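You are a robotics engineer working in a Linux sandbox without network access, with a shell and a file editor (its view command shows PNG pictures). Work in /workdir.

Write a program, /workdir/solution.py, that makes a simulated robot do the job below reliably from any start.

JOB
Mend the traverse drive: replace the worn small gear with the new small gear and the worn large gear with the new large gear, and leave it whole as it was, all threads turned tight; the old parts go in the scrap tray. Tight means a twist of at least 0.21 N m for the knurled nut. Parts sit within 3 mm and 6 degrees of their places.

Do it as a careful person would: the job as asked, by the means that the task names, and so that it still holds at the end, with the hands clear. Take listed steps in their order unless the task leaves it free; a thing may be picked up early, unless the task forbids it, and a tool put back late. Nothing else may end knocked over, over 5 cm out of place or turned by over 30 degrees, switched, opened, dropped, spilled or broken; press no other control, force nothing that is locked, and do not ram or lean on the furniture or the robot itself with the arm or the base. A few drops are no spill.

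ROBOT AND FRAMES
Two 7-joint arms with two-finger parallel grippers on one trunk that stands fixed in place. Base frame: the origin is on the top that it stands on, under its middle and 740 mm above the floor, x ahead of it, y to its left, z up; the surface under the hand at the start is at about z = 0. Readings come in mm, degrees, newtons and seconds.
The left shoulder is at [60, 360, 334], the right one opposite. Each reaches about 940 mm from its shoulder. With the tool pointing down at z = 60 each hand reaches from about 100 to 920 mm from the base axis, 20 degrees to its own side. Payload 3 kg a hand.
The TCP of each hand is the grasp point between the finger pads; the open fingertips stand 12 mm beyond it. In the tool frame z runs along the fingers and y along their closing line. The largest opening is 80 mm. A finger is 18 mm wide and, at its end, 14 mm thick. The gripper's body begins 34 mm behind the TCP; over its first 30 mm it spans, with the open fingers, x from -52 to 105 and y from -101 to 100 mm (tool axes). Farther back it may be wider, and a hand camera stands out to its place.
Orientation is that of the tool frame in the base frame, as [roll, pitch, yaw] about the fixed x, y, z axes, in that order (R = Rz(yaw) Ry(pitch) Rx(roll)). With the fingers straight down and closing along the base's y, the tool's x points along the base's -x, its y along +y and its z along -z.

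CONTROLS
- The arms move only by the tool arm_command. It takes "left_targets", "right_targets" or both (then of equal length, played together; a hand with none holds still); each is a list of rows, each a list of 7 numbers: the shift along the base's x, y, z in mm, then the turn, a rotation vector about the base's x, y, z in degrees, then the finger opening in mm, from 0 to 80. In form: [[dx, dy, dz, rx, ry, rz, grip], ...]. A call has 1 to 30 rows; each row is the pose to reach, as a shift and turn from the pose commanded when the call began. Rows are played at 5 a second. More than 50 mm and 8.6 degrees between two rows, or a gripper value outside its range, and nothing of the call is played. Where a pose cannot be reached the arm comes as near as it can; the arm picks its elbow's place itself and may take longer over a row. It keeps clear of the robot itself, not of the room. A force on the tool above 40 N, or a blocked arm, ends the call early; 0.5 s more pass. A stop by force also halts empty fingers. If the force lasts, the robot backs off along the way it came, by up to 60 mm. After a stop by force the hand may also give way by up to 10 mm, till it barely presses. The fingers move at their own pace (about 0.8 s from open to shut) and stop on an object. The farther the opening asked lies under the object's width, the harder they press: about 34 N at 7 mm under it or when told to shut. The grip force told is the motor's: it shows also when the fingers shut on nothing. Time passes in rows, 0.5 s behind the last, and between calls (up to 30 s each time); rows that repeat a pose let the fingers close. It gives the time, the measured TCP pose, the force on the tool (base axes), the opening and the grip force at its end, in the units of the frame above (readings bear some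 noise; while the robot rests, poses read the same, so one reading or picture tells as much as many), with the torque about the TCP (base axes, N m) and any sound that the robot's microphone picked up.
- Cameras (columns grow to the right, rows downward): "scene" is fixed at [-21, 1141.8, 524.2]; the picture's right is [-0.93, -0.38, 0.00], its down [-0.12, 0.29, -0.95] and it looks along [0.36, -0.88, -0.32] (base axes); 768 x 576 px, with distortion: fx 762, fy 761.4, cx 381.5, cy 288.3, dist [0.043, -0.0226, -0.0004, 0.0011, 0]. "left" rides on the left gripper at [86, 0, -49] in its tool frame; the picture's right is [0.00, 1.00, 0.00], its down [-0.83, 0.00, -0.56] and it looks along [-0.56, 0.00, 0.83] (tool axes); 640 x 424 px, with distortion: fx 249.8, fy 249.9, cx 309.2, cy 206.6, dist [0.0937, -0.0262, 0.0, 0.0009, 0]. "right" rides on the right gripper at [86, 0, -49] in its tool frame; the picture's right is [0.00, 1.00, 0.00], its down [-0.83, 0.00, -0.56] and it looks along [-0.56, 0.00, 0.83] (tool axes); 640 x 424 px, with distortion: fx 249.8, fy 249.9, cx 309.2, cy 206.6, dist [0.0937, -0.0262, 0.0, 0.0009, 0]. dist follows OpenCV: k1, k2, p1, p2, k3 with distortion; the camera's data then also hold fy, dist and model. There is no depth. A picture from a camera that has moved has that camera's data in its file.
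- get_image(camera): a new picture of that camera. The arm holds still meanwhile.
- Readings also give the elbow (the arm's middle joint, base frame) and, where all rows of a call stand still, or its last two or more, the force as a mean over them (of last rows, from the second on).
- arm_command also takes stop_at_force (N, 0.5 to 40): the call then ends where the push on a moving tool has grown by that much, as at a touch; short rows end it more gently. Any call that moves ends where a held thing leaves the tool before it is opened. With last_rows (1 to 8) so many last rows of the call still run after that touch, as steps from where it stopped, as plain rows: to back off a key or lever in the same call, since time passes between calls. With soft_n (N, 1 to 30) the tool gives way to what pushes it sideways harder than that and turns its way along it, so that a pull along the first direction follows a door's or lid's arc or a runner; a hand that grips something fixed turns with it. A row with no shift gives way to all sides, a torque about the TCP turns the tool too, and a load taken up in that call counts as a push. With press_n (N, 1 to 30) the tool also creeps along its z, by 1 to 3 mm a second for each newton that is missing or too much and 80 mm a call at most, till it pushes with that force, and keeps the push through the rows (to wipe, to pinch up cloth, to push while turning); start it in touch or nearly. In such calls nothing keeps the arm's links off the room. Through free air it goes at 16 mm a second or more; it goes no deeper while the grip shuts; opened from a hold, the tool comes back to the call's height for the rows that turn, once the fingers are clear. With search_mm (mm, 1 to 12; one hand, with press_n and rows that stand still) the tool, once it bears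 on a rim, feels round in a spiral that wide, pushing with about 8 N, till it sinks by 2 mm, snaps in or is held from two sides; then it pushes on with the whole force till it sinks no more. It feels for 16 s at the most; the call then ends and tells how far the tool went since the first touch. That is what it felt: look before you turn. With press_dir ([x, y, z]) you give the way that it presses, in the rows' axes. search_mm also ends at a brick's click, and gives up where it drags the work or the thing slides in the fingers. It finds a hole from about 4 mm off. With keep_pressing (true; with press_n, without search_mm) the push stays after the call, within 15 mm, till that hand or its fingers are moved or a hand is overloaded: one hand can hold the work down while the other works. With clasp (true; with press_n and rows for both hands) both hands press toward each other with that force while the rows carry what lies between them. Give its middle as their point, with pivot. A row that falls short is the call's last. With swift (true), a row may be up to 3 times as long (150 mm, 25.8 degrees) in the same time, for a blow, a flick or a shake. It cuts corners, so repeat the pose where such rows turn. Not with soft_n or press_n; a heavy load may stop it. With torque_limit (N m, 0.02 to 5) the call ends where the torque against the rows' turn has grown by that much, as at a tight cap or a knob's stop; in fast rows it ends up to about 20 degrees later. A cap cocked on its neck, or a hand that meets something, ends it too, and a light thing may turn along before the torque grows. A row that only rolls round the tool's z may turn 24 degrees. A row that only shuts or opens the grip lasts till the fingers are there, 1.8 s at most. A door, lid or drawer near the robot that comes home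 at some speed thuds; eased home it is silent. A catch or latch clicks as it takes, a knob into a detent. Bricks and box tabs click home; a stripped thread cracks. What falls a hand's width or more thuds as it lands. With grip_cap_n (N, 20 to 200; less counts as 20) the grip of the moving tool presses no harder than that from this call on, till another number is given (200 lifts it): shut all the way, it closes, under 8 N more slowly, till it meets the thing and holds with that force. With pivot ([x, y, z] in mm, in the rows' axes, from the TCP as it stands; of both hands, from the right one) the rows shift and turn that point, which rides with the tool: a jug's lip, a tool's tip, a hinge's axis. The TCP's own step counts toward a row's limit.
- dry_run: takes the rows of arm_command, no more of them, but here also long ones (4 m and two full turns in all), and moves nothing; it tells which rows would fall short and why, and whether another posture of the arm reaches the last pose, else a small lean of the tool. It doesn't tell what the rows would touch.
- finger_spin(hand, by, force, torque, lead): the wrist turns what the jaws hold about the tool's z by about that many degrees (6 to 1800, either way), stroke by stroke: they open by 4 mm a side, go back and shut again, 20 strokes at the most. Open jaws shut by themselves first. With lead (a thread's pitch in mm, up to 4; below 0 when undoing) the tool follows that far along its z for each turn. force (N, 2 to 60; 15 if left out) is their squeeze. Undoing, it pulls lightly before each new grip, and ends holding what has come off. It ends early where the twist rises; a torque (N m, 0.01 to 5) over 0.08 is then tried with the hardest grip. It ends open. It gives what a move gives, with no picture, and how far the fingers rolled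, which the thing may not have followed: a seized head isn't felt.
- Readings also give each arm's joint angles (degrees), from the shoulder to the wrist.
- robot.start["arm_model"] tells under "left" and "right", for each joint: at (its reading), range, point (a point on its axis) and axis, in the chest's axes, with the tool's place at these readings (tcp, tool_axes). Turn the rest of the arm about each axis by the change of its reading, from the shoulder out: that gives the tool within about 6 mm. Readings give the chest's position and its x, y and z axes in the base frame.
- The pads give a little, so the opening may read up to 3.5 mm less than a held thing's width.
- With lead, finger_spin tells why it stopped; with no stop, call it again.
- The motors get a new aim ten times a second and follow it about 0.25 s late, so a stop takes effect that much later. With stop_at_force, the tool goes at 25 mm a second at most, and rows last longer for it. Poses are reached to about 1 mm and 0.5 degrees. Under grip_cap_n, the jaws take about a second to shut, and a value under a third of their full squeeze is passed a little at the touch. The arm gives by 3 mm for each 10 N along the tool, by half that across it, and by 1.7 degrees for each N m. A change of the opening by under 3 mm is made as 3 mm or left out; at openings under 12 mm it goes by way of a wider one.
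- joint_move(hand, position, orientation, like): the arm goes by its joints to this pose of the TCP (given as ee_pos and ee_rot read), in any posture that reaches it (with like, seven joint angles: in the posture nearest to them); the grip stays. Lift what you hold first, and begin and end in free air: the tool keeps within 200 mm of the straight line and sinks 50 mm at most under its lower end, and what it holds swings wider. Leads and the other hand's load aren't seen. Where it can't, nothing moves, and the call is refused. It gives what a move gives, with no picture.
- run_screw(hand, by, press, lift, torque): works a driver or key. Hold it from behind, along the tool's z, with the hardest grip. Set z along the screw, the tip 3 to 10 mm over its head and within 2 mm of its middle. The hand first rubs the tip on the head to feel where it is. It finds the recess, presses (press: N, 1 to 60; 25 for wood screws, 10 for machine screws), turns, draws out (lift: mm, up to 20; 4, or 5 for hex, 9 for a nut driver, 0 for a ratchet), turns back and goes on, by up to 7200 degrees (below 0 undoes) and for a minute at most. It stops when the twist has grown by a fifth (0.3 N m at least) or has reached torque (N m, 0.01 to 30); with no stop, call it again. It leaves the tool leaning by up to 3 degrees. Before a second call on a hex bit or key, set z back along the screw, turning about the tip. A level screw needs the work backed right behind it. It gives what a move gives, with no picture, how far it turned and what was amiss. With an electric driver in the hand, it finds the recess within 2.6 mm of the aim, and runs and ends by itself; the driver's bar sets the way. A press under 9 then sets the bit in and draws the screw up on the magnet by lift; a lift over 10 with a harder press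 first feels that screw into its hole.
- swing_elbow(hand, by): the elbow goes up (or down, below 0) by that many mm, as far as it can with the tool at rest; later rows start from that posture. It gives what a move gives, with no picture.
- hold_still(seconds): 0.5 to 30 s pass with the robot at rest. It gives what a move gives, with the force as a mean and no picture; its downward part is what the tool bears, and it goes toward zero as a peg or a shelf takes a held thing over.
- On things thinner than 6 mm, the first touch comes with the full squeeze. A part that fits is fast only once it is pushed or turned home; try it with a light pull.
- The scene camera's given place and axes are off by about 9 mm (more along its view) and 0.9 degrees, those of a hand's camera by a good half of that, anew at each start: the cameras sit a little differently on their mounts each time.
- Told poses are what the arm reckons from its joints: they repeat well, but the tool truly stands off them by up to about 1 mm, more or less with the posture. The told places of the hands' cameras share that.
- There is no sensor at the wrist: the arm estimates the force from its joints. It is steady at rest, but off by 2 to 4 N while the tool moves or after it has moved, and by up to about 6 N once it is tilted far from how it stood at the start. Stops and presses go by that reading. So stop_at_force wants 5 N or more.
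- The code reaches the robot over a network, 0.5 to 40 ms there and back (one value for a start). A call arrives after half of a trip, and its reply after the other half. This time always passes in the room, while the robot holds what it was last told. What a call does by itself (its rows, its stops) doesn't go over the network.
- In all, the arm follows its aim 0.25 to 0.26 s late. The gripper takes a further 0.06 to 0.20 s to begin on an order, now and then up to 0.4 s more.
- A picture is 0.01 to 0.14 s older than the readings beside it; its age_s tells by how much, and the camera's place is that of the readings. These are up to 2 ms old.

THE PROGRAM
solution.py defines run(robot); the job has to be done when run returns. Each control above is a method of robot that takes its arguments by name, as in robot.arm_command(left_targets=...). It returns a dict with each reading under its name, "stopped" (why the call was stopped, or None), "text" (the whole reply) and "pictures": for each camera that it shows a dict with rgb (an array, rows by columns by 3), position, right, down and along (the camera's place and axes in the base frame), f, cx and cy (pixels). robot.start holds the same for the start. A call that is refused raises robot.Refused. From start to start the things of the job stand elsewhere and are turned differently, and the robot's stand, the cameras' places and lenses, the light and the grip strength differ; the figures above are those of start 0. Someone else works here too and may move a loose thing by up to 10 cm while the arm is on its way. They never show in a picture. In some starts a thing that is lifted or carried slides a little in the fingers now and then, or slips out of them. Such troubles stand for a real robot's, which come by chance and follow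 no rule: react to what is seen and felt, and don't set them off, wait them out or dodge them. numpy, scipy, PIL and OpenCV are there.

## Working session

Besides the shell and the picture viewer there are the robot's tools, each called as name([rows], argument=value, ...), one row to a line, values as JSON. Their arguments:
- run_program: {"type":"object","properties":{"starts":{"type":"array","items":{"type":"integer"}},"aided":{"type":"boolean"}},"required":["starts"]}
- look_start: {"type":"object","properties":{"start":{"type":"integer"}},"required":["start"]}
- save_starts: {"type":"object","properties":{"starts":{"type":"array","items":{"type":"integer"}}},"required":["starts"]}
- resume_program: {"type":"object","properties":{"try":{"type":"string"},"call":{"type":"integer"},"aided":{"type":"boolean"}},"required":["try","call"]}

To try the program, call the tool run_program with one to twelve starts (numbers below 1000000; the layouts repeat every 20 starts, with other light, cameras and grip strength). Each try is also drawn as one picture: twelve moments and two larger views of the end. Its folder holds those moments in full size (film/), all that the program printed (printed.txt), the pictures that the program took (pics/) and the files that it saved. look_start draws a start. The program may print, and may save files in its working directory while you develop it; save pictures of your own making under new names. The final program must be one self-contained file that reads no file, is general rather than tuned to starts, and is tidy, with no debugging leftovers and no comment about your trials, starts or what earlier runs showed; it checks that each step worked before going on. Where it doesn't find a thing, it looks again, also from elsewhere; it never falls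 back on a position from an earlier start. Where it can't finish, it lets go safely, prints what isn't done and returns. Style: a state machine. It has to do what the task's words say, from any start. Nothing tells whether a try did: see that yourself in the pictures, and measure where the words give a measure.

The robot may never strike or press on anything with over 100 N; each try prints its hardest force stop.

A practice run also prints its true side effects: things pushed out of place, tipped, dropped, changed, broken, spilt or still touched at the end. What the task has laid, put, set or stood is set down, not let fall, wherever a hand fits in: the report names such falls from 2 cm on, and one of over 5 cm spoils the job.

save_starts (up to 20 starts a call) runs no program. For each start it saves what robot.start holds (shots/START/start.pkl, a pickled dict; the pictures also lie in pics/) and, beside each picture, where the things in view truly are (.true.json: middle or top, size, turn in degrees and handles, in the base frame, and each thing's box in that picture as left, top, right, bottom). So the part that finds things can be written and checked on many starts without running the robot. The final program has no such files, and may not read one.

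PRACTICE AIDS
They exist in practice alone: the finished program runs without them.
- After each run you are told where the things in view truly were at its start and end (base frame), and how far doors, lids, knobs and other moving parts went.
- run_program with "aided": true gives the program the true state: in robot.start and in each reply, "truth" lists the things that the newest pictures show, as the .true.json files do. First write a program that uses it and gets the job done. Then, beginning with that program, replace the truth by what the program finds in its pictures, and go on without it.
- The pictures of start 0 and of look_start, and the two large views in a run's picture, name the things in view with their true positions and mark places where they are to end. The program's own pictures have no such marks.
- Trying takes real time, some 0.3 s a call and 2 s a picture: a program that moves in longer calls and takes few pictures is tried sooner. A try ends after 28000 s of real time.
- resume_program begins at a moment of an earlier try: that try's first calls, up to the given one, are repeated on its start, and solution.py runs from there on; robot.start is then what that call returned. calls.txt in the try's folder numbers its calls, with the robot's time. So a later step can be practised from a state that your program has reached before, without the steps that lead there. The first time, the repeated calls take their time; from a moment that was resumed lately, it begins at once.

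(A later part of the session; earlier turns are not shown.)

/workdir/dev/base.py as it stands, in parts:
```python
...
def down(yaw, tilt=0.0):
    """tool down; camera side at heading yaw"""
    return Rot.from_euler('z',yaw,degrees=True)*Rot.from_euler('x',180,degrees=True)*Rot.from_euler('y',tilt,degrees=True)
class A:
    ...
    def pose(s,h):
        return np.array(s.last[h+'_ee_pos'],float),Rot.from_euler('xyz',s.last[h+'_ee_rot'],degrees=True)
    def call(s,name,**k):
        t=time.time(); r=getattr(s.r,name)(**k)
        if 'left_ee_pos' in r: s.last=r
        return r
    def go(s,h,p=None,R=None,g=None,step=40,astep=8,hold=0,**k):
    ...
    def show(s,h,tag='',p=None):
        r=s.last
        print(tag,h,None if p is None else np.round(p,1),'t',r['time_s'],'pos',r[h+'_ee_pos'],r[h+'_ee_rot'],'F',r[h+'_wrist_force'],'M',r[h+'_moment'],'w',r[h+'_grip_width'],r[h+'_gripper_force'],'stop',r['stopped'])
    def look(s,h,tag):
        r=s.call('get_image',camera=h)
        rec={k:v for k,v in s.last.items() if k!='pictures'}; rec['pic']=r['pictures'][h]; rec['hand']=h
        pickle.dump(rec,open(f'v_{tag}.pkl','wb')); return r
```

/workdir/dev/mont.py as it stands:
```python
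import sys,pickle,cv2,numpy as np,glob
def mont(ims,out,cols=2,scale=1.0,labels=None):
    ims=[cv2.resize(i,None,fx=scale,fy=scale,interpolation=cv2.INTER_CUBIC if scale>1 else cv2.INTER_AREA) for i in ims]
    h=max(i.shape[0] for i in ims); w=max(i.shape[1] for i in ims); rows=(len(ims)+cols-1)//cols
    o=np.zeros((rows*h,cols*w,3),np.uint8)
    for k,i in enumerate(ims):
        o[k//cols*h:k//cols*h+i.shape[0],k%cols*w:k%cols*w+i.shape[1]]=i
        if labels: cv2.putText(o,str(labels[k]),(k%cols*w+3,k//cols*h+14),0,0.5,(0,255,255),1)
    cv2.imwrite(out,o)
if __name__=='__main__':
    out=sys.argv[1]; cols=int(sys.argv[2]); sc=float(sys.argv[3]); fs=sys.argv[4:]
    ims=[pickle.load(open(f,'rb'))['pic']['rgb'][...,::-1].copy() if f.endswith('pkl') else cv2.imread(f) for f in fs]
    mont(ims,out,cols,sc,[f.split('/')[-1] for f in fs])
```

run_program(starts=[0], aided=true)

```text
start 0: the program ran to its end; ended at 204 s after 19 calls; force stops 0; side effects: td nut0 is still touched; picture: runs/005_start0/film.png
truly, at the start (base frame, mm): brass pinion middle [270.0, 116.0, 30.0], turned -90.0 degrees; small gear middle [376.0, 230.0, 12.0], turned 133.0 degrees; large gear middle [364.0, 324.0, 24.0], turned 175.0 degrees; shaft bridge middle [270.0, 70.0, 57.0], turned -90.0 degrees; knurled nut middle [270.0, 164.0, 59.0], turned -90.0 degrees; knurled nut middle [270.0, -24.0, 59.0], turned -90.0 degrees; worn small gear middle [270.0, 82.0, 30.0], turned -90.0 degrees; worn large gear middle [270.0, 35.0, 30.0], turned -90.0 degrees; leaflet middle [619.0, -70.0, 133.0], turned -105.0 degrees; spares board middle [280.0, 330.0, 12.0], turned -103.0 degrees
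truly, at the end (base frame, mm): brass pinion middle [270.0, 116.0, 30.0], turned -90.0 degrees; small gear middle [376.0, 230.0, 12.0], turned 133.0 degrees; large gear middle [364.0, 324.0, 24.0], turned 175.0 degrees; shaft bridge middle [270.0, 70.0, 57.0], turned -90.0 degrees; knurled nut middle [230.0, 123.0, 123.0], turned 153.0 degrees; knurled nut middle [270.0, -24.0, 59.0], turned -90.0 degrees; worn small gear middle [270.0, 82.0, 30.0], turned -90.0 degrees; worn large gear middle [270.0, 35.0, 30.0], turned -90.0 degrees; spares board middle [280.0, 330.0, 12.0], turned -103.0 degrees; scrap tray middle [320.0, -270.0, 18.0], turned -90.0 degrees; leaflet middle [619.0, -70.0, 133.0], turned -105.0 degrees
180.0, 0.1, -180.0] F [0.2, -0.3, -1.2] M [-0.04, -0.05, -0.03] w 79.9 0.0 stop None
go right [270. 164. 150.] t 6.5 pos [270.2, 163.4, 149.1] [-180.0, -0.1, -134.9] F [0.2, -1.0, -1.6] M [-0.09, 0.27, -0.12] w 79.9 0.0 stop None
go right [270. 164. 100.] t 7.4 pos [269.9, 164.2, 100.7] [-180.0, -0.1, -134.9] F [-0.4, -0.5, -0.6] M [-0.02, 0.0, 0.12] w 44.9 0.0 stop None
go right [270. 164.  66.] t 8.7 pos [269.9, 164.0, 65.9] [-180.0, -0.1, -134.9] F [-0.2, -0.4, -1.1] M [0.0, -0.11, 0.12] w 44.9 0.1 stop None
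spin right None t 61.5 pos [270.5, 164.8, 67.7] [179.4, 0.2, 45.5] F [0.1, 0.3, -0.1] M [-0.24, -0.03, -0.14] w 45.2 0.1 stop None
66.86126184463501 [20.1, 41.7, 47.3, 119.6, -49.2, 41.0, -125.0] 0]]
fingers rolled: -720.0
strokes: 5
   truth [('knurled nut', [270.0, 164.0, 62.0], -99.0, 0), ('knurled nut', [270.0, -24.0, 59.0], -90.0, 0)]
spin right None t 122.7 pos [269.6, 163.8, 69.9] [179.1, -0.2, 45.9] F [-1.0, 0.0, -1.8] M [-0.12, -0.23, 0.03] w 44.2 0.1 stop None
71.93325567245483 [21.0, 40.4, 46.4, 120.2, -48.4, 40.3, -125.6] 0]]
fingers rolled: -720.0
strokes: 5
   truth [('knurled nut', [270.0, 164.0, 64.0], -98.0, 0), ('knurled nut', [270.0, -24.0, 59.0], -90.0, 0)]
spin right None t 182.9 pos [269.6, 163.8, 72.4] [179.2, -0.8, 46.7] F [0.1, 0.0, -1.5] M [-0.04, 0.04, -0.08] w 44.2 0.0 stop None
68.27794671058655 [21.1, 39.7, 46.2, 120.7, -48.3, 39.5, -126.3] 0]]
fingers rolled: -720.0
strokes: 5
   truth [('knurled nut', [270.0, 164.0, 67.0], -97.0, 0), ('knurled nut', [270.0, -24.0, 59.0], -90.0, 0)]
spin right None t 201.5 pos [269.4, 164.7, 78.1] [179.1, 0.5, 117.0] F [-0.4, 0.0, -0.7] M [-0.09, 0.07, -0.03] w 28.4 20.9 stop it has come off its thread and is still held
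23.69110870361328 [12.8, 46.4, 55.9, 119.5, -57.6, 46.5, -191.6] 0]]
fingers rolled: -250.0
strokes: 2
stopped: it has come off its thread and is still held
   truth [('knurled nut', [270.0, 164.0, 73.0], 153.0, 2), ('knurled nut', [270.0, -24.0, 59.0], -90.0, 0)]
go right [269.4 164.7 108.1] t 202.8 pos [269.4, 164.7, 107.8] [179.1, 0.5, 117.0] F [-1.3, 0.5, -1.1] M [-0.03, -0.06, -0.11] w 28.1 33.6 stop None
   truth [('knurled nut', [270.0, 164.0, 102.0], 153.0, 2), ('knurled nut', [270.0, -24.0, 59.0], -90.0, 0)]
go right [229.4 124.7 128.1] t 203.8 pos [229.2, 124.1, 128.1] [179.1, 0.6, 116.9] F [0.2, -1.4, -1.1] M [0.08, -0.04, -0.05] w 28.1 33.5 stop None
   truth [('knurled nut', [230.0, 123.0, 123.0], 153.0, 2), ('knurled nut', [270.0, -24.0, 59.0], -90.0, 0)]
```

```bash
cd /workdir; cat runs/005_start0/calls.txt | tail -8; python3 dev/mont.py pics/m.png 2 1.5 runs/005_start0/v_{a,c2,d,e}.pkl
```

```text
12 182.9 s finger_spin
13 183.0 s get_image
14 201.5 s finger_spin
15 201.6 s get_image
16 202.8 s arm_command
17 202.8 s get_image
18 203.8 s arm_command
19 203.8 s get_image
```

View /workdir/pics/m.png

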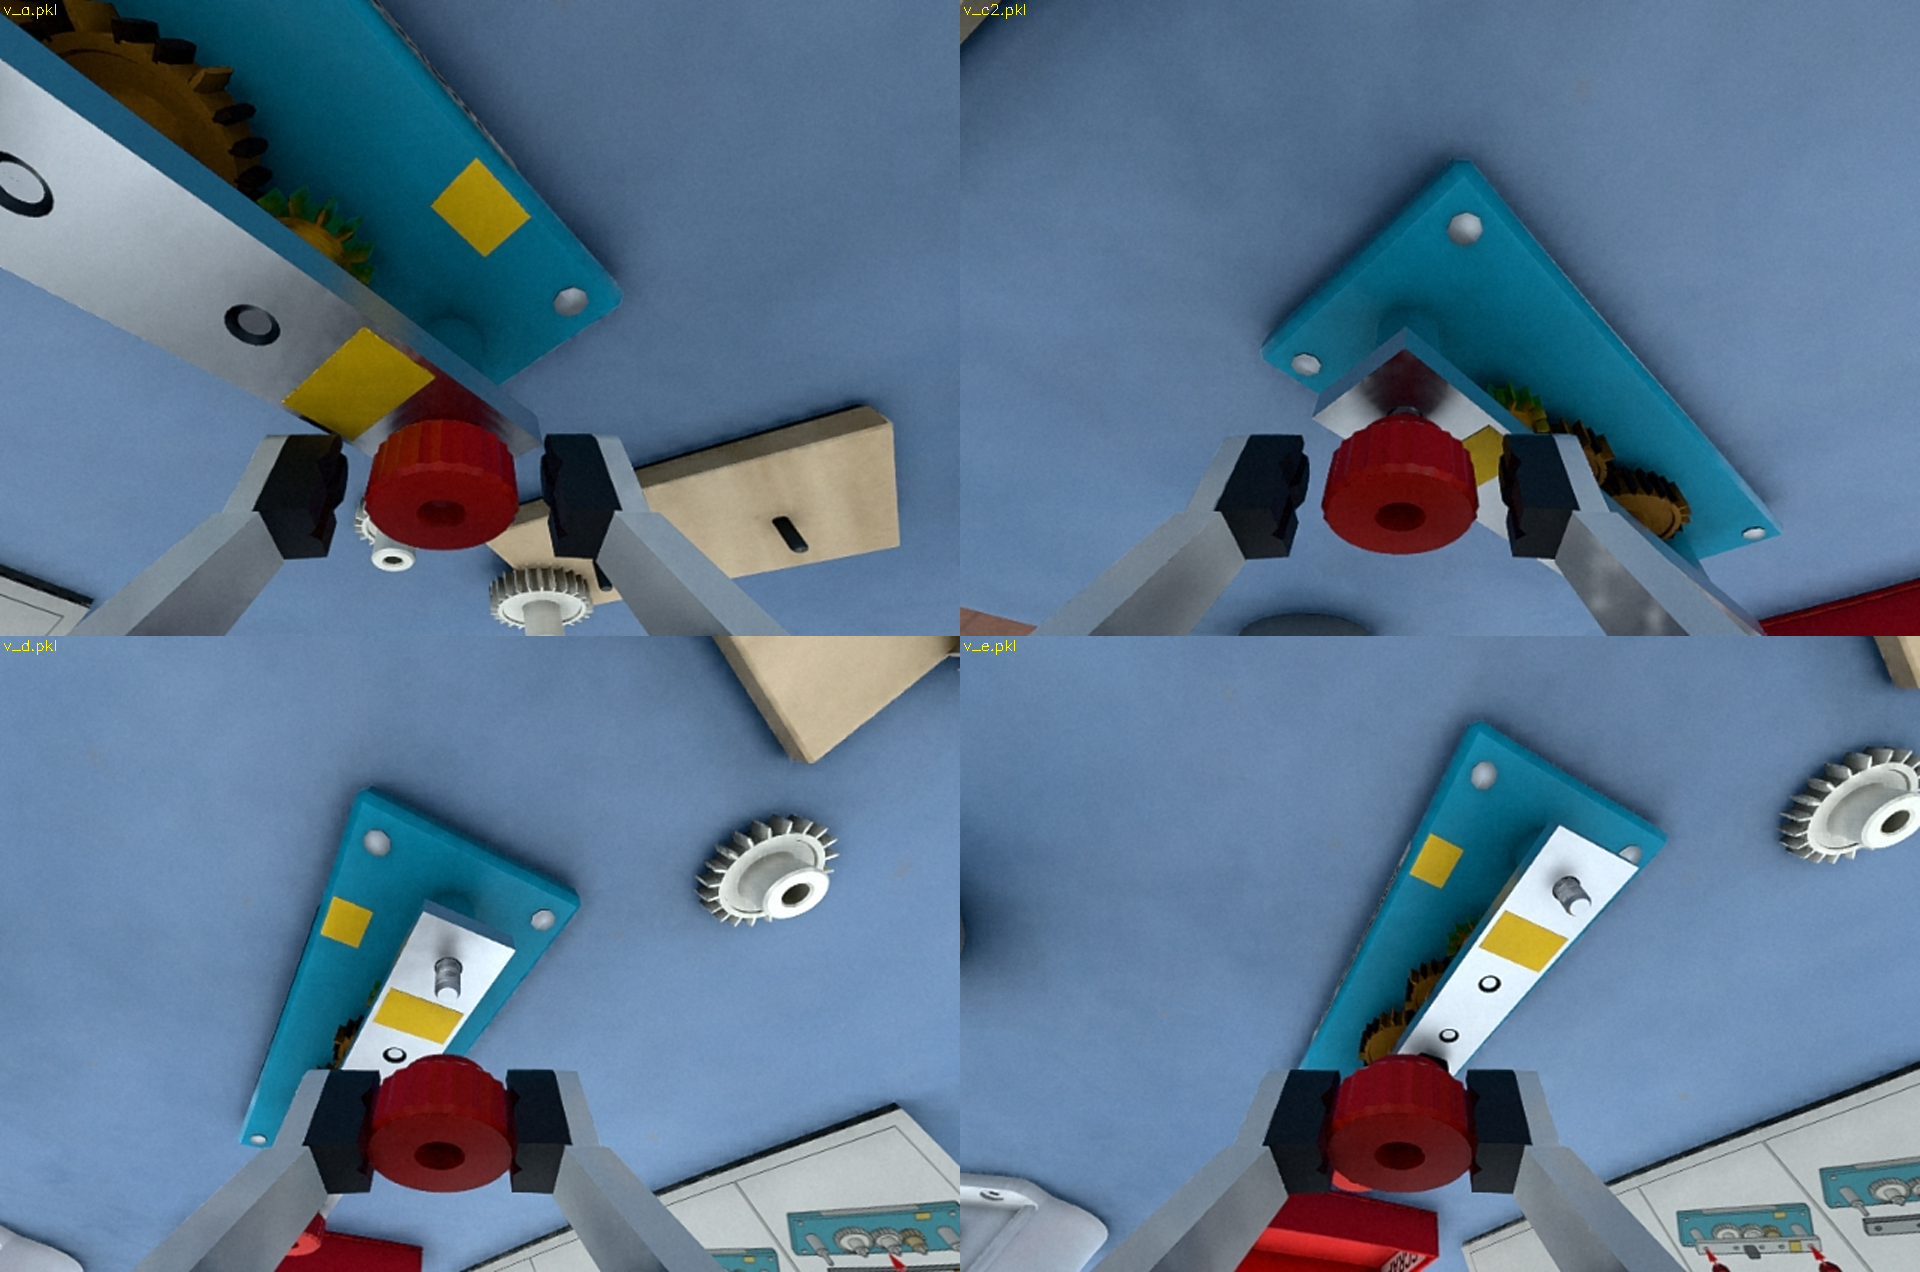

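```bash
cd /workdir/dev && cat >> base.py <<'E'
def tr(r,*names):
    print('   truth',[(t['name'],t['centre'],t['yaw'],t['tilt']) for t in r.get('truth',[]) if any(n in t['name'] for n in names) and 'centre' in t])
def extra(r): return r['text'].split('chest axes')[1].split('\n',1)[1:] 
E
cat > e4.py <<'E'
def run(robot):
    a=A(robot)
    h='right'
    if 'right_ee_pos' not in robot.start or True: a.call('hold_still',seconds=0.5)
    a.g={'left':80,'right':20}
    a.go(h,[380,-100,128],down(200))
    a.go(h,[380,-100,25])
    a.go(h,[380,-100,5],step=4,stop_at_force=6); print(extra(a.last))
    a.go(h,g=50,hold=1)
    a.go(h,[380,-100,50]); tr(a.look(h,'a'),'nut')
    a.go(h,[440,-100,30]); tr(a.look(h,'a2'),'nut')
    a.go(h,[380,-100,120])
    a.go(h,[270,-24,120],down(100)); print(extra(a.last),a.last['right_joint angles'])
    a.go(h,[270,-24,66],step=20,hold=1,g=40)
    z=66
    for i in range(7):
        t=time.time()
        a.call('arm_command',right_targets=[[0,0,0,0,0,0,22]]); a.show(h,'shut')
        n=10
        rows=[[0,0,1.25*24*k/360,0,0,24*k,22] for k in range(1,n+1)]
        a.call('arm_command',right_targets=rows); a.show(h,'turn'); print(extra(a.last),a.last['right_joint angles'])
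        a.call('arm_command',right_targets=[[0,0,0,0,0,0,40]]); a.show(h,'open')
        rows=[[0,0,0,0,0,-24*k,40] for k in range(1,n+1)]
        a.call('arm_command',right_targets=rows); a.show(h,'back'); print(time.time()-t)
        if i%2==0: tr(a.look(h,'b%d'%i),'nut')
    r=a.call('finger_spin',hand=h,by=-1800,force=20,torque=1.0,lead=-1.25); a.show(h,'spin'); print(extra(r))
    a.g[h]=20
    p,R=a.pose(h)
    a.go(h,p+[0,0,30],g=20);tr(a.look(h,'d'),'nut')
E
cat base.py e4.py > ../solution.py
```

```text
(no output)
```

resume_program(try="005_start0", call=18, aided=true)

```text
start 0: the program crashed; ended at 207 s after 4 calls; force stops 0; side effects: td nut0 is still touched; picture: runs/006_start0/film.png
truly, at the start (base frame, mm): brass pinion middle [270.0, 116.0, 30.0], turned -90.0 degrees; small gear middle [376.0, 230.0, 12.0], turned 133.0 degrees; large gear middle [364.0, 324.0, 24.0], turned 175.0 degrees; shaft bridge middle [270.0, 70.0, 57.0], turned -90.0 degrees; knurled nut middle [270.0, 164.0, 59.0], turned -90.0 degrees; knurled nut middle [270.0, -24.0, 59.0], turned -90.0 degrees; worn small gear middle [270.0, 82.0, 30.0], turned -90.0 degrees; worn large gear middle [270.0, 35.0, 30.0], turned -90.0 degrees; leaflet middle [619.0, -70.0, 133.0], turned -105.0 degrees; spares board middle [280.0, 330.0, 12.0], turned -103.0 degrees
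truly, at the end (base frame, mm): brass pinion middle [270.0, 116.0, 30.0], turned -90.0 degrees; small gear middle [376.0, 230.0, 12.0], turned 133.0 degrees; large gear middle [364.0, 324.0, 24.0], turned 175.0 degrees; shaft bridge middle [270.0, 70.0, 57.0], turned -90.0 degrees; knurled nut middle [282.0, 49.0, 118.0], turned 177.0 degrees; knurled nut middle [270.0, -24.0, 59.0], turned -90.0 degrees; worn small gear middle [270.0, 82.0, 30.0], turned -90.0 degrees; worn large gear middle [270.0, 35.0, 30.0], turned -90.0 degrees; scrap tray top [320.0, -270.0, 4.0], turned -90.0 degrees; spares board middle [280.0, 330.0, 12.0], turned -103.0 degrees; scrap tray middle [320.0, -270.0, 18.0], turned -90.0 degrees; leaflet middle [619.0, -70.0, 133.0], turned -105.0 degrees
go right [ 380. -100.  128.] t 206.3 pos [274.6, 58.5, 128.8] [179.3, 0.5, 141.6] F [-1.2, 0.0, -1.0] M [-0.3, -0.03, 0.27] w 28.1 32.8 stop None
go right [ 380. -100.   25.] t 207.4 pos [281.4, 49.2, 123.1] [179.3, 0.6, 141.1] F [-0.5, -0.3, -1.6] M [-0.12, 0.16, -0.08] w 28.1 33.4 stop None
Traceback (most recent call last):
  File "solution.py", line 43, in run
    a.go(h,[380,-100,5],step=4,stop_at_force=6); print(extra(a.last))
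    ~~~~^^^^^^^^^^^^^^^^^^^^^^^^^^^^^^^^^^^^^^^
  File "solution.py", line 24, in go
    r=s.call('arm_command',**{h+'_targets':rows},**k)
  File "solution.py", line 13, in call
    t=time.time(); r=getattr(s.r,name)(**k)
                     ~~~~~~~~~~~~~~~~~^^^^^
Refused: the rows must be a list of 1 to 30 entries
```

```bash
cd /workdir/dev && cat > e4b.py <<'E'
def run(robot):
    a=A(robot)
    h='right'
    a.g={'left':80,'right':20}
    print(robot.start['text'])
    r=robot.dry_run(right_targets=[[150,-224,0,0,0,83,20]]); print(r['text'], list(r))
    a.go(h,[380,-100,128],down(200)); print(a.last['text'])
E
cat base.py e4b.py > ../solution.py
```

```text
(no output)
```

resume_program(try="005_start0", call=18, aided=true)

```text
start 0: the program ran to its end; ended at 205 s after 2 calls; force stops 0; side effects: td nut0 is still touched; picture: runs/007_start0/film.png
truly, at the start (base frame, mm): brass pinion middle [270.0, 116.0, 30.0], turned -90.0 degrees; small gear middle [376.0, 230.0, 12.0], turned 133.0 degrees; large gear middle [364.0, 324.0, 24.0], turned 175.0 degrees; shaft bridge middle [270.0, 70.0, 57.0], turned -90.0 degrees; knurled nut middle [270.0, 164.0, 59.0], turned -90.0 degrees; knurled nut middle [270.0, -24.0, 59.0], turned -90.0 degrees; worn small gear middle [270.0, 82.0, 30.0], turned -90.0 degrees; worn large gear middle [270.0, 35.0, 30.0], turned -90.0 degrees; leaflet middle [619.0, -70.0, 133.0], turned -105.0 degrees; spares board middle [280.0, 330.0, 12.0], turned -103.0 degrees
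truly, at the end (base frame, mm): brass pinion middle [270.0, 116.0, 30.0], turned -90.0 degrees; small gear middle [376.0, 230.0, 12.0], turned 133.0 degrees; large gear middle [364.0, 324.0, 24.0], turned 175.0 degrees; shaft bridge middle [270.0, 70.0, 57.0], turned -90.0 degrees; knurled nut middle [276.0, 58.0, 123.0], turned 178.0 degrees; knurled nut middle [270.0, -24.0, 59.0], turned -90.0 degrees; worn small gear middle [270.0, 82.0, 30.0], turned -90.0 degrees; worn large gear middle [270.0, 35.0, 30.0], turned -90.0 degrees; scrap tray top [320.0, -270.0, 4.0], turned -90.0 degrees; spares board middle [280.0, 330.0, 12.0], turned -103.0 degrees; scrap tray middle [320.0, -270.0, 18.0], turned -90.0 degrees; leaflet middle [619.0, -70.0, 133.0], turned -105.0 degrees
time_s: 203.8
left_ee_pos: [400.2, 450.1, 339.6]
left_ee_rot: [-179.8, 0.0, -179.9]
left_wrist_force: [-0.1, -0.8, 1.2]
left_moment: [-0.08, -0.13, -0.01]
left_grip_width: 79.9
left_gripper_force: 0.0
left_joint angles: [-10.6, -35.8, -3.9, 151.4, -2.3, 64.5, -12.7]
left_elbow: [-57.0, 343.9, 638.0]
right_ee_pos: [229.2, 124.0, 128.0]
right_ee_rot: [179.1, 0.6, 116.9]
right_wrist_force: [0.2, -1.4, -1.1]
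right_moment: [0.08, -0.04, -0.05]
right_grip_width: 28.1
right_gripper_force: 33.3
right_joint angles: [2.5, 36.2, 67.0, 131.4, -51.7, 45.4, -190.8]
right_elbow: [269.0, -275.0, 569.7]
right joints allow a turn about the tool's z of: [340.0, -20.0]
chest position: [0.1, -0.0, 333.8]
chest axes: [[1.0, 0.0, 0.0], [0.0, 1.0, 0.0], [0.0, 0.0, 1.0]]
right hand would fall short: row 1 (row 1: joint 7 at its end (1 is at the shoulder); short by 187.0 mm and 58.0 degrees; another posture of the arm reaches the last pose) ['stopped', 'text', 'right hand would fall short', 'truth', 'pictures']
go right [ 380. -100.  128.] t 205.3 pos [274.9, 58.3, 128.7] [179.5, 0.5, 141.5] F [-1.0, -0.3, -1.2] M [-0.24, 0.06, -0.02] w 28.1 33.3 stop None
time_s: 205.3
left_ee_pos: [400.4, 449.9, 339.7]
left_ee_rot: [-179.8, 0.0, 180.0]
left_wrist_force: [-0.1, -0.9, 2.3]
left_moment: [-0.08, -0.11, -0.02]
left_grip_width: 79.9
left_gripper_force: 0.0
left_joint angles: [-10.6, -35.8, -3.9, 151.4, -2.3, 64.4, -12.7]
left_elbow: [-57.0, 343.9, 638.0]
right_ee_pos: [274.9, 58.3, 128.7]
right_ee_rot: [179.5, 0.5, 141.5]
right_wrist_force: [-1.0, -0.3, -1.2]
right_moment: [-0.24, 0.06, -0.02]
right_grip_width: 28.1
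right_gripper_force: 33.3
right_joint angles: [-22.8, 75.7, 86.9, 136.5, -82.9, 77.7, -208.8]
right_elbow: [374.9, -403.0, 408.0]
right hand out of reach, approached as far as the arm can: row 4 (row 4: joint 7 at its end (1 is at the shoulder); short by 18.0 mm and 6.0 degrees)
right joints allow a turn about the tool's z of: [360.0, 0.0]
chest position: [0.1, -0.1, 333.8]
chest axes: [[1.0, -0.0001, 0.0], [0.0001, 1.0, 0.0], [0.0, 0.0, 1.0]]
```

```bash
cd /workdir/dev && cat > base.py <<'E'
import time, pickle
import numpy as np, cv2
from scipy.spatial.transform import Rotation as Rot
def down(yaw, tilt=0.0):
    return Rot.from_euler('z',yaw,degrees=True)*Rot.from_euler('x',180,degrees=True)*Rot.from_euler('y',tilt,degrees=True)
SH={'left':np.array([60,360.]),'right':np.array([60,-360.])}
def wrap(a): return (a+180)%360-180
def az(h,p): d=np.array(p[:2])-SH[h]; return np.degrees(np.arctan2(d[1],d[0]))
def head(R): x=R.apply([0,1,0]); return np.degrees(np.arctan2(x[1],x[0]))+90
class A:
    def __init__(s,robot):
        s.r=robot; s.last=robot.start
        if 'left_ee_pos' not in s.last: s.last=robot.hold_still(seconds=0.5)
        s.g={h:s.last[h+'_grip_width'] for h in('left','right')}; s.n=0; s.log=[]
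    def pose(s,h):
        return np.array(s.last[h+'_ee_pos'],float),Rot.from_euler('xyz',s.last[h+'_ee_rot'],degrees=True)
    def call(s,name,**k):
        t=time.time(); r=getattr(s.r,name)(**k)
        if 'left_ee_pos' in r: s.last=r
        return r
    def go(s,h,p=None,R=None,g=None,step=40,astep=8,hold=0,**k):
        p0,R0=s.pose(h)
        p=p0 if p is None else np.array(p,float); R=R0 if R is None else R
        if g is not None: s.g[h]=g
        tw=wrap(head(R)-head(R0)); sg=1 if h=='left' else -1
        q7=s.last[h+'_joint angles'][6]+sg*(tw-(az(h,p)-az(h,p0)))
        if q7>135: tw-=sg*360
        if q7<-225: tw+=sg*360
        sw=(Rot.from_euler('z',-tw,degrees=True)*R*R0.inv()).as_rotvec(degrees=True); d=p-p0
        n=int(max(1,np.ceil(np.linalg.norm(d)/step),np.ceil(np.hypot(tw,np.linalg.norm(sw))/astep)))
        P=[(d*i/n,Rot.from_euler('z',tw*i/n,degrees=True)*Rot.from_rotvec(sw*i/n,degrees=True)) for i in range(1,n+1)]
        P+=[P[-1]]*hold
        b=(np.zeros(3),Rot.identity())
        for j in range(0,len(P),30):
            rows=[[*map(float,q-b[0]),*map(float,(Q*b[1].inv()).as_rotvec(degrees=True)),float(s.g[h])] for q,Q in P[j:j+30]]
            r=s.call('arm_command',**{h+'_targets':rows},**k); b=P[j:j+30][-1]
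            if r['stopped']: break
        s.show(h,'go',p); return r
    def show(s,h,tag='',p=None):
        r=s.last
        ex=[l for l in r['text'].split('\n') if not l.startswith(('time_s','left_','right_','chest','left joints','right joints'))]
        print(tag,h[0],'' if p is None else np.round(p,1),'t',r['time_s'],r[h+'_ee_pos'],r[h+'_ee_rot'],'F',r[h+'_wrist_force'],'M',r[h+'_moment'],'w',r[h+'_grip_width'],r[h+'_gripper_force'],'q',[int(v) for v in r[h+'_joint angles']],*ex)
    def look(s,h,tag):
        r=s.call('get_image',camera=h)
        rec={k:v for k,v in s.last.items() if k!='pictures'}; rec['pic']=r['pictures'][h]; rec['hand']=h; rec['truth']=r.get('truth')
        pickle.dump(rec,open(f'v_{tag}.pkl','wb')); return r
def tr(r,*names):
    print('   truth',[(t['name'],t['centre'],t['yaw'],t['tilt']) for t in r.get('truth',[]) if any(n in t['name'] for n in names) and 'centre' in t])
E
cat > e4.py <<'E'
def run(robot):
    a=A(robot)
    h='right'
    a.g={'left':80,'right':20}
    a.go(h,None,down(300))
    a.go(h,[380,-100,128],down(240))
    a.go(h,[380,-100,25])
    a.go(h,[380,-100,5],step=4,stop_at_force=6)
    a.go(h,g=50,hold=1)
    a.go(h,[380,-100,50]); tr(a.look(h,'a'),'nut')
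    a.go(h,[410,-50,30]); tr(a.look(h,'a2'),'nut')
    a.go(h,[380,-100,120])
    a.go(h,[270,-24,120],down(160))
    a.go(h,[270,-24,66],step=20,hold=1,g=40)
    z=66
    for i in range(7):
        t=time.time()
        a.call('arm_command',right_targets=[[0,0,0,0,0,0,22]]); a.show(h,'shut')
        n=10
        rows=[[0,0,1.25*24*k/360,0,0,23.5*k,22] for k in range(1,n+1)]
        a.call('arm_command',right_targets=rows); a.show(h,'turn')
        a.call('arm_command',right_targets=[[0,0,0,0,0,0,40]]); a.show(h,'open')
        rows=[[0,0,0,0,0,-23.5*k,40] for k in range(1,n+1)]
        a.call('arm_command',right_targets=rows); a.show(h,'back'); print(time.time()-t)
        if i%2==0: tr(a.look(h,'b%d'%i),'nut')
    r=a.call('finger_spin',hand=h,by=-1800,force=20,torque=1.0,lead=-1.25); a.show(h,'spin')
    a.g[h]=20
    p,R=a.pose(h)
    a.go(h,p+[0,0,30],g=20);tr(a.look(h,'d'),'nut')
E
cat base.py e4.py > ../solution.py
```

```text
(no output)
```

resume_program(try="005_start0", call=18, aided=true)

```text
start 0: the program ran to its end; ended at 315 s after 47 calls; force stops 0; side effects: td nut1 is still touched; picture: runs/008_start0/film.png
truly, at the start (base frame, mm): brass pinion middle [270.0, 116.0, 30.0], turned -90.0 degrees; small gear middle [376.0, 230.0, 12.0], turned 133.0 degrees; large gear middle [364.0, 324.0, 24.0], turned 175.0 degrees; shaft bridge middle [270.0, 70.0, 57.0], turned -90.0 degrees; knurled nut middle [270.0, 164.0, 59.0], turned -90.0 degrees; knurled nut middle [270.0, -24.0, 59.0], turned -90.0 degrees; worn small gear middle [270.0, 82.0, 30.0], turned -90.0 degrees; worn large gear middle [270.0, 35.0, 30.0], turned -90.0 degrees; leaflet middle [619.0, -70.0, 133.0], turned -105.0 degrees; spares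 board middle [280.0, 330.0, 12.0], turned -103.0 degrees
truly, at the end (base frame, mm): brass pinion middle [270.0, 116.0, 30.0], turned -90.0 degrees; small gear middle [376.0, 230.0, 12.0], turned 133.0 degrees; large gear middle [364.0, 324.0, 24.0], turned 175.0 degrees; shaft bridge middle [270.0, 70.0, 57.0], turned -90.0 degrees; knurled nut middle [381.0, -99.0, 8.0], turned -84.0 degrees; knurled nut middle [270.0, -24.0, 103.0], turned 63.0 degrees; worn small gear middle [270.0, 82.0, 30.0], turned -90.0 degrees; worn large gear middle [270.0, 35.0, 30.0], turned -90.0 degrees; scrap tray middle [320.0, -270.0, 18.0], turned -90.0 degrees; leaflet middle [619.0, -70.0, 133.0], turned -105.0 degrees; spares board middle [280.0, 330.0, 12.0], turned -103.0 degrees
-0.2, 159.8] F [0.5, -1.0, -0.3] M [-0.09, 0.1, 0.02] w 28.4 33.5 q [25, 12, 27, 155, -21, 15, 93]
turn r  t 257.6 [269.8, -24.2, 69.6] [-180.0, -0.3, 35.3] F [-2.5, -2.1, -1.2] M [-0.06, 0.14, -0.06] w 28.4 33.1 q [-18, 30, 64, 150, -64, 30, -112]
open r  t 258.6 [270.5, -23.6, 69.6] [-179.9, -0.3, 34.8] F [-1.8, 0.5, -1.7] M [-0.15, -0.14, -0.04] w 40.3 0.1 q [-18, 30, 64, 150, -64, 30, -112]
back r  t 261.1 [270.1, -24.1, 69.6] [-179.9, -0.1, 159.7] F [-0.7, 0.2, -0.5] M [-0.16, 0.0, -0.17] w 40.3 0.0 q [24, 12, 28, 155, -22, 15, 94]
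8.394163846969604
   truth [('knurled nut', [381.0, -99.0, 8.0], -84.0, 0), ('knurled nut', [270.0, -24.0, 64.0], 3.0, 0)]
shut r  t 262.6 [270.3, -23.9, 69.7] [-179.9, -0.1, 159.8] F [-0.6, -0.1, -0.2] M [-0.1, -0.01, -0.1] w 29.0 33.3 q [24, 12, 28, 155, -22, 15, 94]
turn r  t 265.1 [269.5, -24.2, 70.3] [180.0, -0.3, 35.3] F [-3.6, -1.4, -0.6] M [0.13, 0.12, -0.11] w 29.0 33.2 q [-18, 31, 64, 150, -64, 31, -112]
open r  t 266.1 [270.6, -23.9, 70.5] [-180.0, -0.3, 34.8] F [-0.6, -0.1, -0.4] M [0.13, 0.01, -0.12] w 40.3 0.0 q [-18, 31, 64, 150, -64, 31, -111]
back r  t 268.6 [270.3, -23.9, 70.3] [-179.7, -0.3, 159.4] F [0.1, -0.4, 0.1] M [-0.09, 0.13, -0.16] w 40.3 0.1 q [25, 11, 27, 155, -20, 15, 93]
7.298726797103882
shut r  t 269.6 [270.2, -24.0, 70.4] [-179.7, -0.3, 160.1] F [-0.1, -0.8, 0.0] M [-0.09, 0.06, -0.19] w 28.7 33.4 q [25, 11, 27, 155, -20, 15, 92]
turn r  t 272.2 [270.1, -24.0, 71.2] [-179.8, -0.1, 35.0] F [-3.4, -1.9, 0.4] M [-0.22, -0.11, -0.12] w 28.7 33.1 q [-18, 30, 64, 150, -63, 30, -112]
open r  t 273.1 [270.9, -23.7, 71.0] [-179.8, -0.1, 35.0] F [-0.9, -0.2, -0.9] M [-0.25, -0.19, -0.07] w 39.6 0.0 q [-18, 30, 64, 150, -63, 31, -112]
back r  t 275.6 [269.8, -24.0, 71.2] [-179.8, -0.4, 159.4] F [-1.2, 0.6, 0.4] M [-0.1, -0.05, 0.04] w 39.6 0.1 q [25, 11, 28, 155, -19, 15, 92]
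8.487375020980835
   truth [('knurled nut', [381.0, -99.0, 8.0], -84.0, 0), ('knurled nut', [270.0, -24.0, 65.0], 113.0, 0)]
spin r  t 313.5 [269.4, -24.2, 78.5] [179.7, 0.3, 110.0] F [-0.6, -1.1, -0.3] M [-0.14, -0.08, -0.21] w 29.4 19.7 q [-24, 35, 70, 150, -67, 36, -185] fingers rolled: -670.0 strokes: 4 stopped: it has come off its thread and is still held
go r [269.4 -24.2 108.5] t 314.8 [269.8, -24.6, 108.3] [179.7, 0.3, 110.0] F [0.8, -1.3, -0.8] M [-0.28, -0.05, -0.13] w 29.0 32.6 q [-32, 33, 80, 152, -60, 38, -189]
   truth [('knurled nut', [381.0, -99.0, 8.0], -84.0, 0), ('knurled nut', [270.0, -24.0, 103.0], 63.0, 0)]
```

```bash
cd /workdir/dev && tail -3 ../runs/008_start0/calls.txt; cat > e5.py <<'E'
def run(robot):
    a=A(robot)
    h='right'
    a.g={'left':80,'right':20}
    a.go(h,None,down(300))
    a.go(h,[380,-40,110],down(240))
    a.go(h,[380,-40,25])
    a.go(h,[380,-40,5],step=4,stop_at_force=6)
    a.go(h,g=50,hold=1)
    a.go(h,[380,-40,130]); tr(a.look(h,'a'),'nut')
    a.go(h,[270,58,130],down(180),g=40); a.look(h,'b')
    a.go(h,[270,58,90]); a.look(h,'b2')
    a.go(h,[270,58,66],step=15,hold=1); a.look(h,'c')
    a.go(h,g=0); a.look(h,'d')
    a.go(h,[270,58,76],step=3); tr(a.look(h,'e'),'bridge')
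    a.go(h,[270,58,95],step=5); tr(a.look(h,'f'),'bridge')
    a.go(h,[270,58,120],step=10); tr(a.look(h,'g'),'bridge')
    a.go(h,[170,-70,120],step=25);
    a.go(h,[170,-70,40],step=25); tr(a.look(h,'h'),'bridge')
    a.go(h,[170,-70,15],step=4,stop_at_force=6)
    a.go(h,g=40,hold=1)
    a.go(h,[170,-70,120]); tr(a.look(h,'i'),'bridge')
    a.go(h,[270,70,160],down(180,20),g=80); a.look(h,'j')
    a.go(h,[270,70,100],down(180)); a.look(h,'k')
    a.go(h,[270,82,70],down(270)); a.look(h,'l')
E
cat base.py e5.py > ../solution.py
```

```text
63 313.5 s finger_spin
64 314.8 s arm_command
65 314.8 s get_image
```

```bash
cd /workdir/dev && sed -i 's/\[170,-70,/[430,58,/g' e5.py && cat base.py e5.py > ../solution.py
```

```text
(no output)
```

resume_program(try="008_start0", call=64, aided=true)

```text
start 0: the program ran to its end; ended at 350 s after 34 calls; force stops 0; side effects: none; picture: runs/009_start0/film.png
truly, at the start (base frame, mm): brass pinion middle [270.0, 116.0, 30.0], turned -90.0 degrees; small gear middle [376.0, 230.0, 12.0], turned 133.0 degrees; large gear middle [364.0, 324.0, 24.0], turned 175.0 degrees; shaft bridge middle [270.0, 70.0, 57.0], turned -90.0 degrees; knurled nut middle [270.0, 164.0, 59.0], turned -90.0 degrees; knurled nut middle [270.0, -24.0, 59.0], turned -90.0 degrees; worn small gear middle [270.0, 82.0, 30.0], turned -90.0 degrees; worn large gear middle [270.0, 35.0, 30.0], turned -90.0 degrees; leaflet middle [619.0, -70.0, 133.0], turned -105.0 degrees; spares board middle [280.0, 330.0, 12.0], turned -103.0 degrees
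truly, at the end (base frame, mm): brass pinion middle [270.0, 116.0, 30.0], turned -90.0 degrees; small gear middle [376.0, 230.0, 12.0], turned 133.0 degrees; large gear middle [364.0, 324.0, 24.0], turned 175.0 degrees; shaft bridge middle [430.0, 69.0, 13.0], turned -90.0 degrees; knurled nut middle [381.0, -99.0, 8.0], turned -84.0 degrees; knurled nut middle [380.0, -40.0, 8.0], turned -167.0 degrees; worn small gear middle [270.0, 82.0, 30.0], turned -90.0 degrees; worn large gear middle [270.0, 35.0, 30.0], turned -90.0 degrees; spares board middle [280.0, 330.0, 12.0], turned -103.0 degrees; scrap tray middle [320.0, -270.0, 18.0], turned -90.0 degrees; leaflet middle [619.0, -70.0, 133.0], turned -105.0 degrees
.9, 57.8, 65.9] [-179.8, 0.1, -179.8] F [0.1, 1.0, -0.5] M [-0.29, -0.07, -0.11] w 39.9 0.1 q [28, 21, 30, 141, -29, 22, 84]
go r [269.9  57.8  65.9] t 332.4 [269.9, 57.9, 65.9] [-179.8, 0.1, -179.8] F [0.2, 2.3, -0.6] M [-0.39, -0.09, -0.13] w 19.8 34.2 q [28, 21, 30, 141, -29, 22, 84]
go r [270.  58.  76.] t 333.8 [269.8, 57.8, 76.3] [-179.8, 0.1, -179.8] F [-0.2, 0.2, -2.8] M [-0.2, -0.08, -0.18] w 19.8 34.0 q [27, 19, 32, 141, -27, 23, 82]
   truth [('shaft bridge', [270.0, 69.0, 67.0], -90.0, 0)]
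go r [270.  58.  95.] t 335.1 [270.3, 57.7, 94.4] [-179.8, 0.1, -179.8] F [0.2, 0.3, -2.7] M [-0.34, 0.14, -0.1] w 19.8 33.8 q [24, 16, 35, 142, -23, 25, 80]
   truth [('shaft bridge', [270.0, 69.0, 85.0], -90.0, 0)]
go r [270.  58. 120.] t 336.3 [269.1, 58.6, 120.2] [-179.8, 0.1, -179.8] F [-0.9, 0.4, -2.2] M [-0.11, -0.11, -0.16] w 19.8 34.7 q [22, 12, 39, 143, -17, 28, 75]
   truth [('shaft bridge', [269.0, 70.0, 111.0], -90.0, 0)]
go r [430.  58. 120.] t 338.3 [430.9, 57.7, 120.1] [-179.8, 0.0, -179.8] F [-1.1, -0.1, -2.6] M [-0.23, -0.05, 0.03] w 19.8 34.1 q [15, 24, 32, 124, -22, 36, 63]
go r [430.  58.  40.] t 339.6 [429.4, 58.4, 40.2] [-179.8, 0.2, -179.8] F [-0.5, 0.2, -1.7] M [-0.15, -0.1, 0.04] w 19.8 34.1 q [21, 34, 24, 122, -30, 28, 69]
   truth [('shaft bridge', [430.0, 70.0, 31.0], -90.0, 0)]
go r [430.  58.  15.] t 341.6 [430.1, 58.2, 22.3] [-179.9, 0.1, -179.8] F [-0.6, 0.8, 0.2] M [-0.11, -0.09, 0.05] w 19.8 33.9 q [22, 37, 23, 121, -31, 27, 70] stopped in row 7 (right hand): the force on the tool changed by as much as was asked; the commanded pose now lies on the row's line, as far along as the tool got
go r [430.1  58.2  22.3] t 342.9 [430.0, 58.1, 22.3] [-179.9, 0.1, -179.8] F [-0.8, 0.6, 0.6] M [-0.23, -0.08, 0.05] w 39.6 0.1 q [22, 37, 23, 121, -31, 27, 70]
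go r [430.  58. 120.] t 344.0 [430.1, 57.9, 120.2] [-179.9, 0.2, -179.8] F [-0.4, -0.1, -0.7] M [-0.27, -0.19, -0.26] w 39.6 0.0 q [16, 24, 31, 125, -21, 35, 63]
   truth [('shaft bridge', [430.0, 69.0, 13.0], -90.0, 0)]
go r [270.  70. 160.] t 345.6 [270.0, 69.8, 159.6] [-179.8, -20.1, 179.9] F [-0.2, 0.2, -1.3] M [0.04, 0.01, -0.24] w 79.9 0.0 q [8, 14, 51, 134, 7, 47, 53]
go r [270.  70. 100.] t 346.8 [270.4, 70.6, 101.0] [-180.0, -0.3, 179.7] F [0.4, 1.0, -0.7] M [-0.19, 0.05, 0.03] w 79.9 0.0 q [25, 17, 35, 140, -21, 27, 79]
go r [270.  82.  70.] t 349.8 [269.7, 81.5, 69.6] [180.0, 0.1, -89.6] F [0.2, -0.3, -1.4] M [-0.12, -0.19, 0.01] w 79.9 0.1 q [14, 29, 44, 136, -44, 29, 5]
```

```bash
cd /workdir; python3 dev/mont.py pics/m.png 2 1.5 runs/009_start0/v_{b2,d,f,i}.pkl;  python3 dev/mont.py pics/m2.png 2 1.5 runs/009_start0/v_{j,k,l}.pkl runs/008_start0/v_a2.pkl
```

```text
(no output)
```

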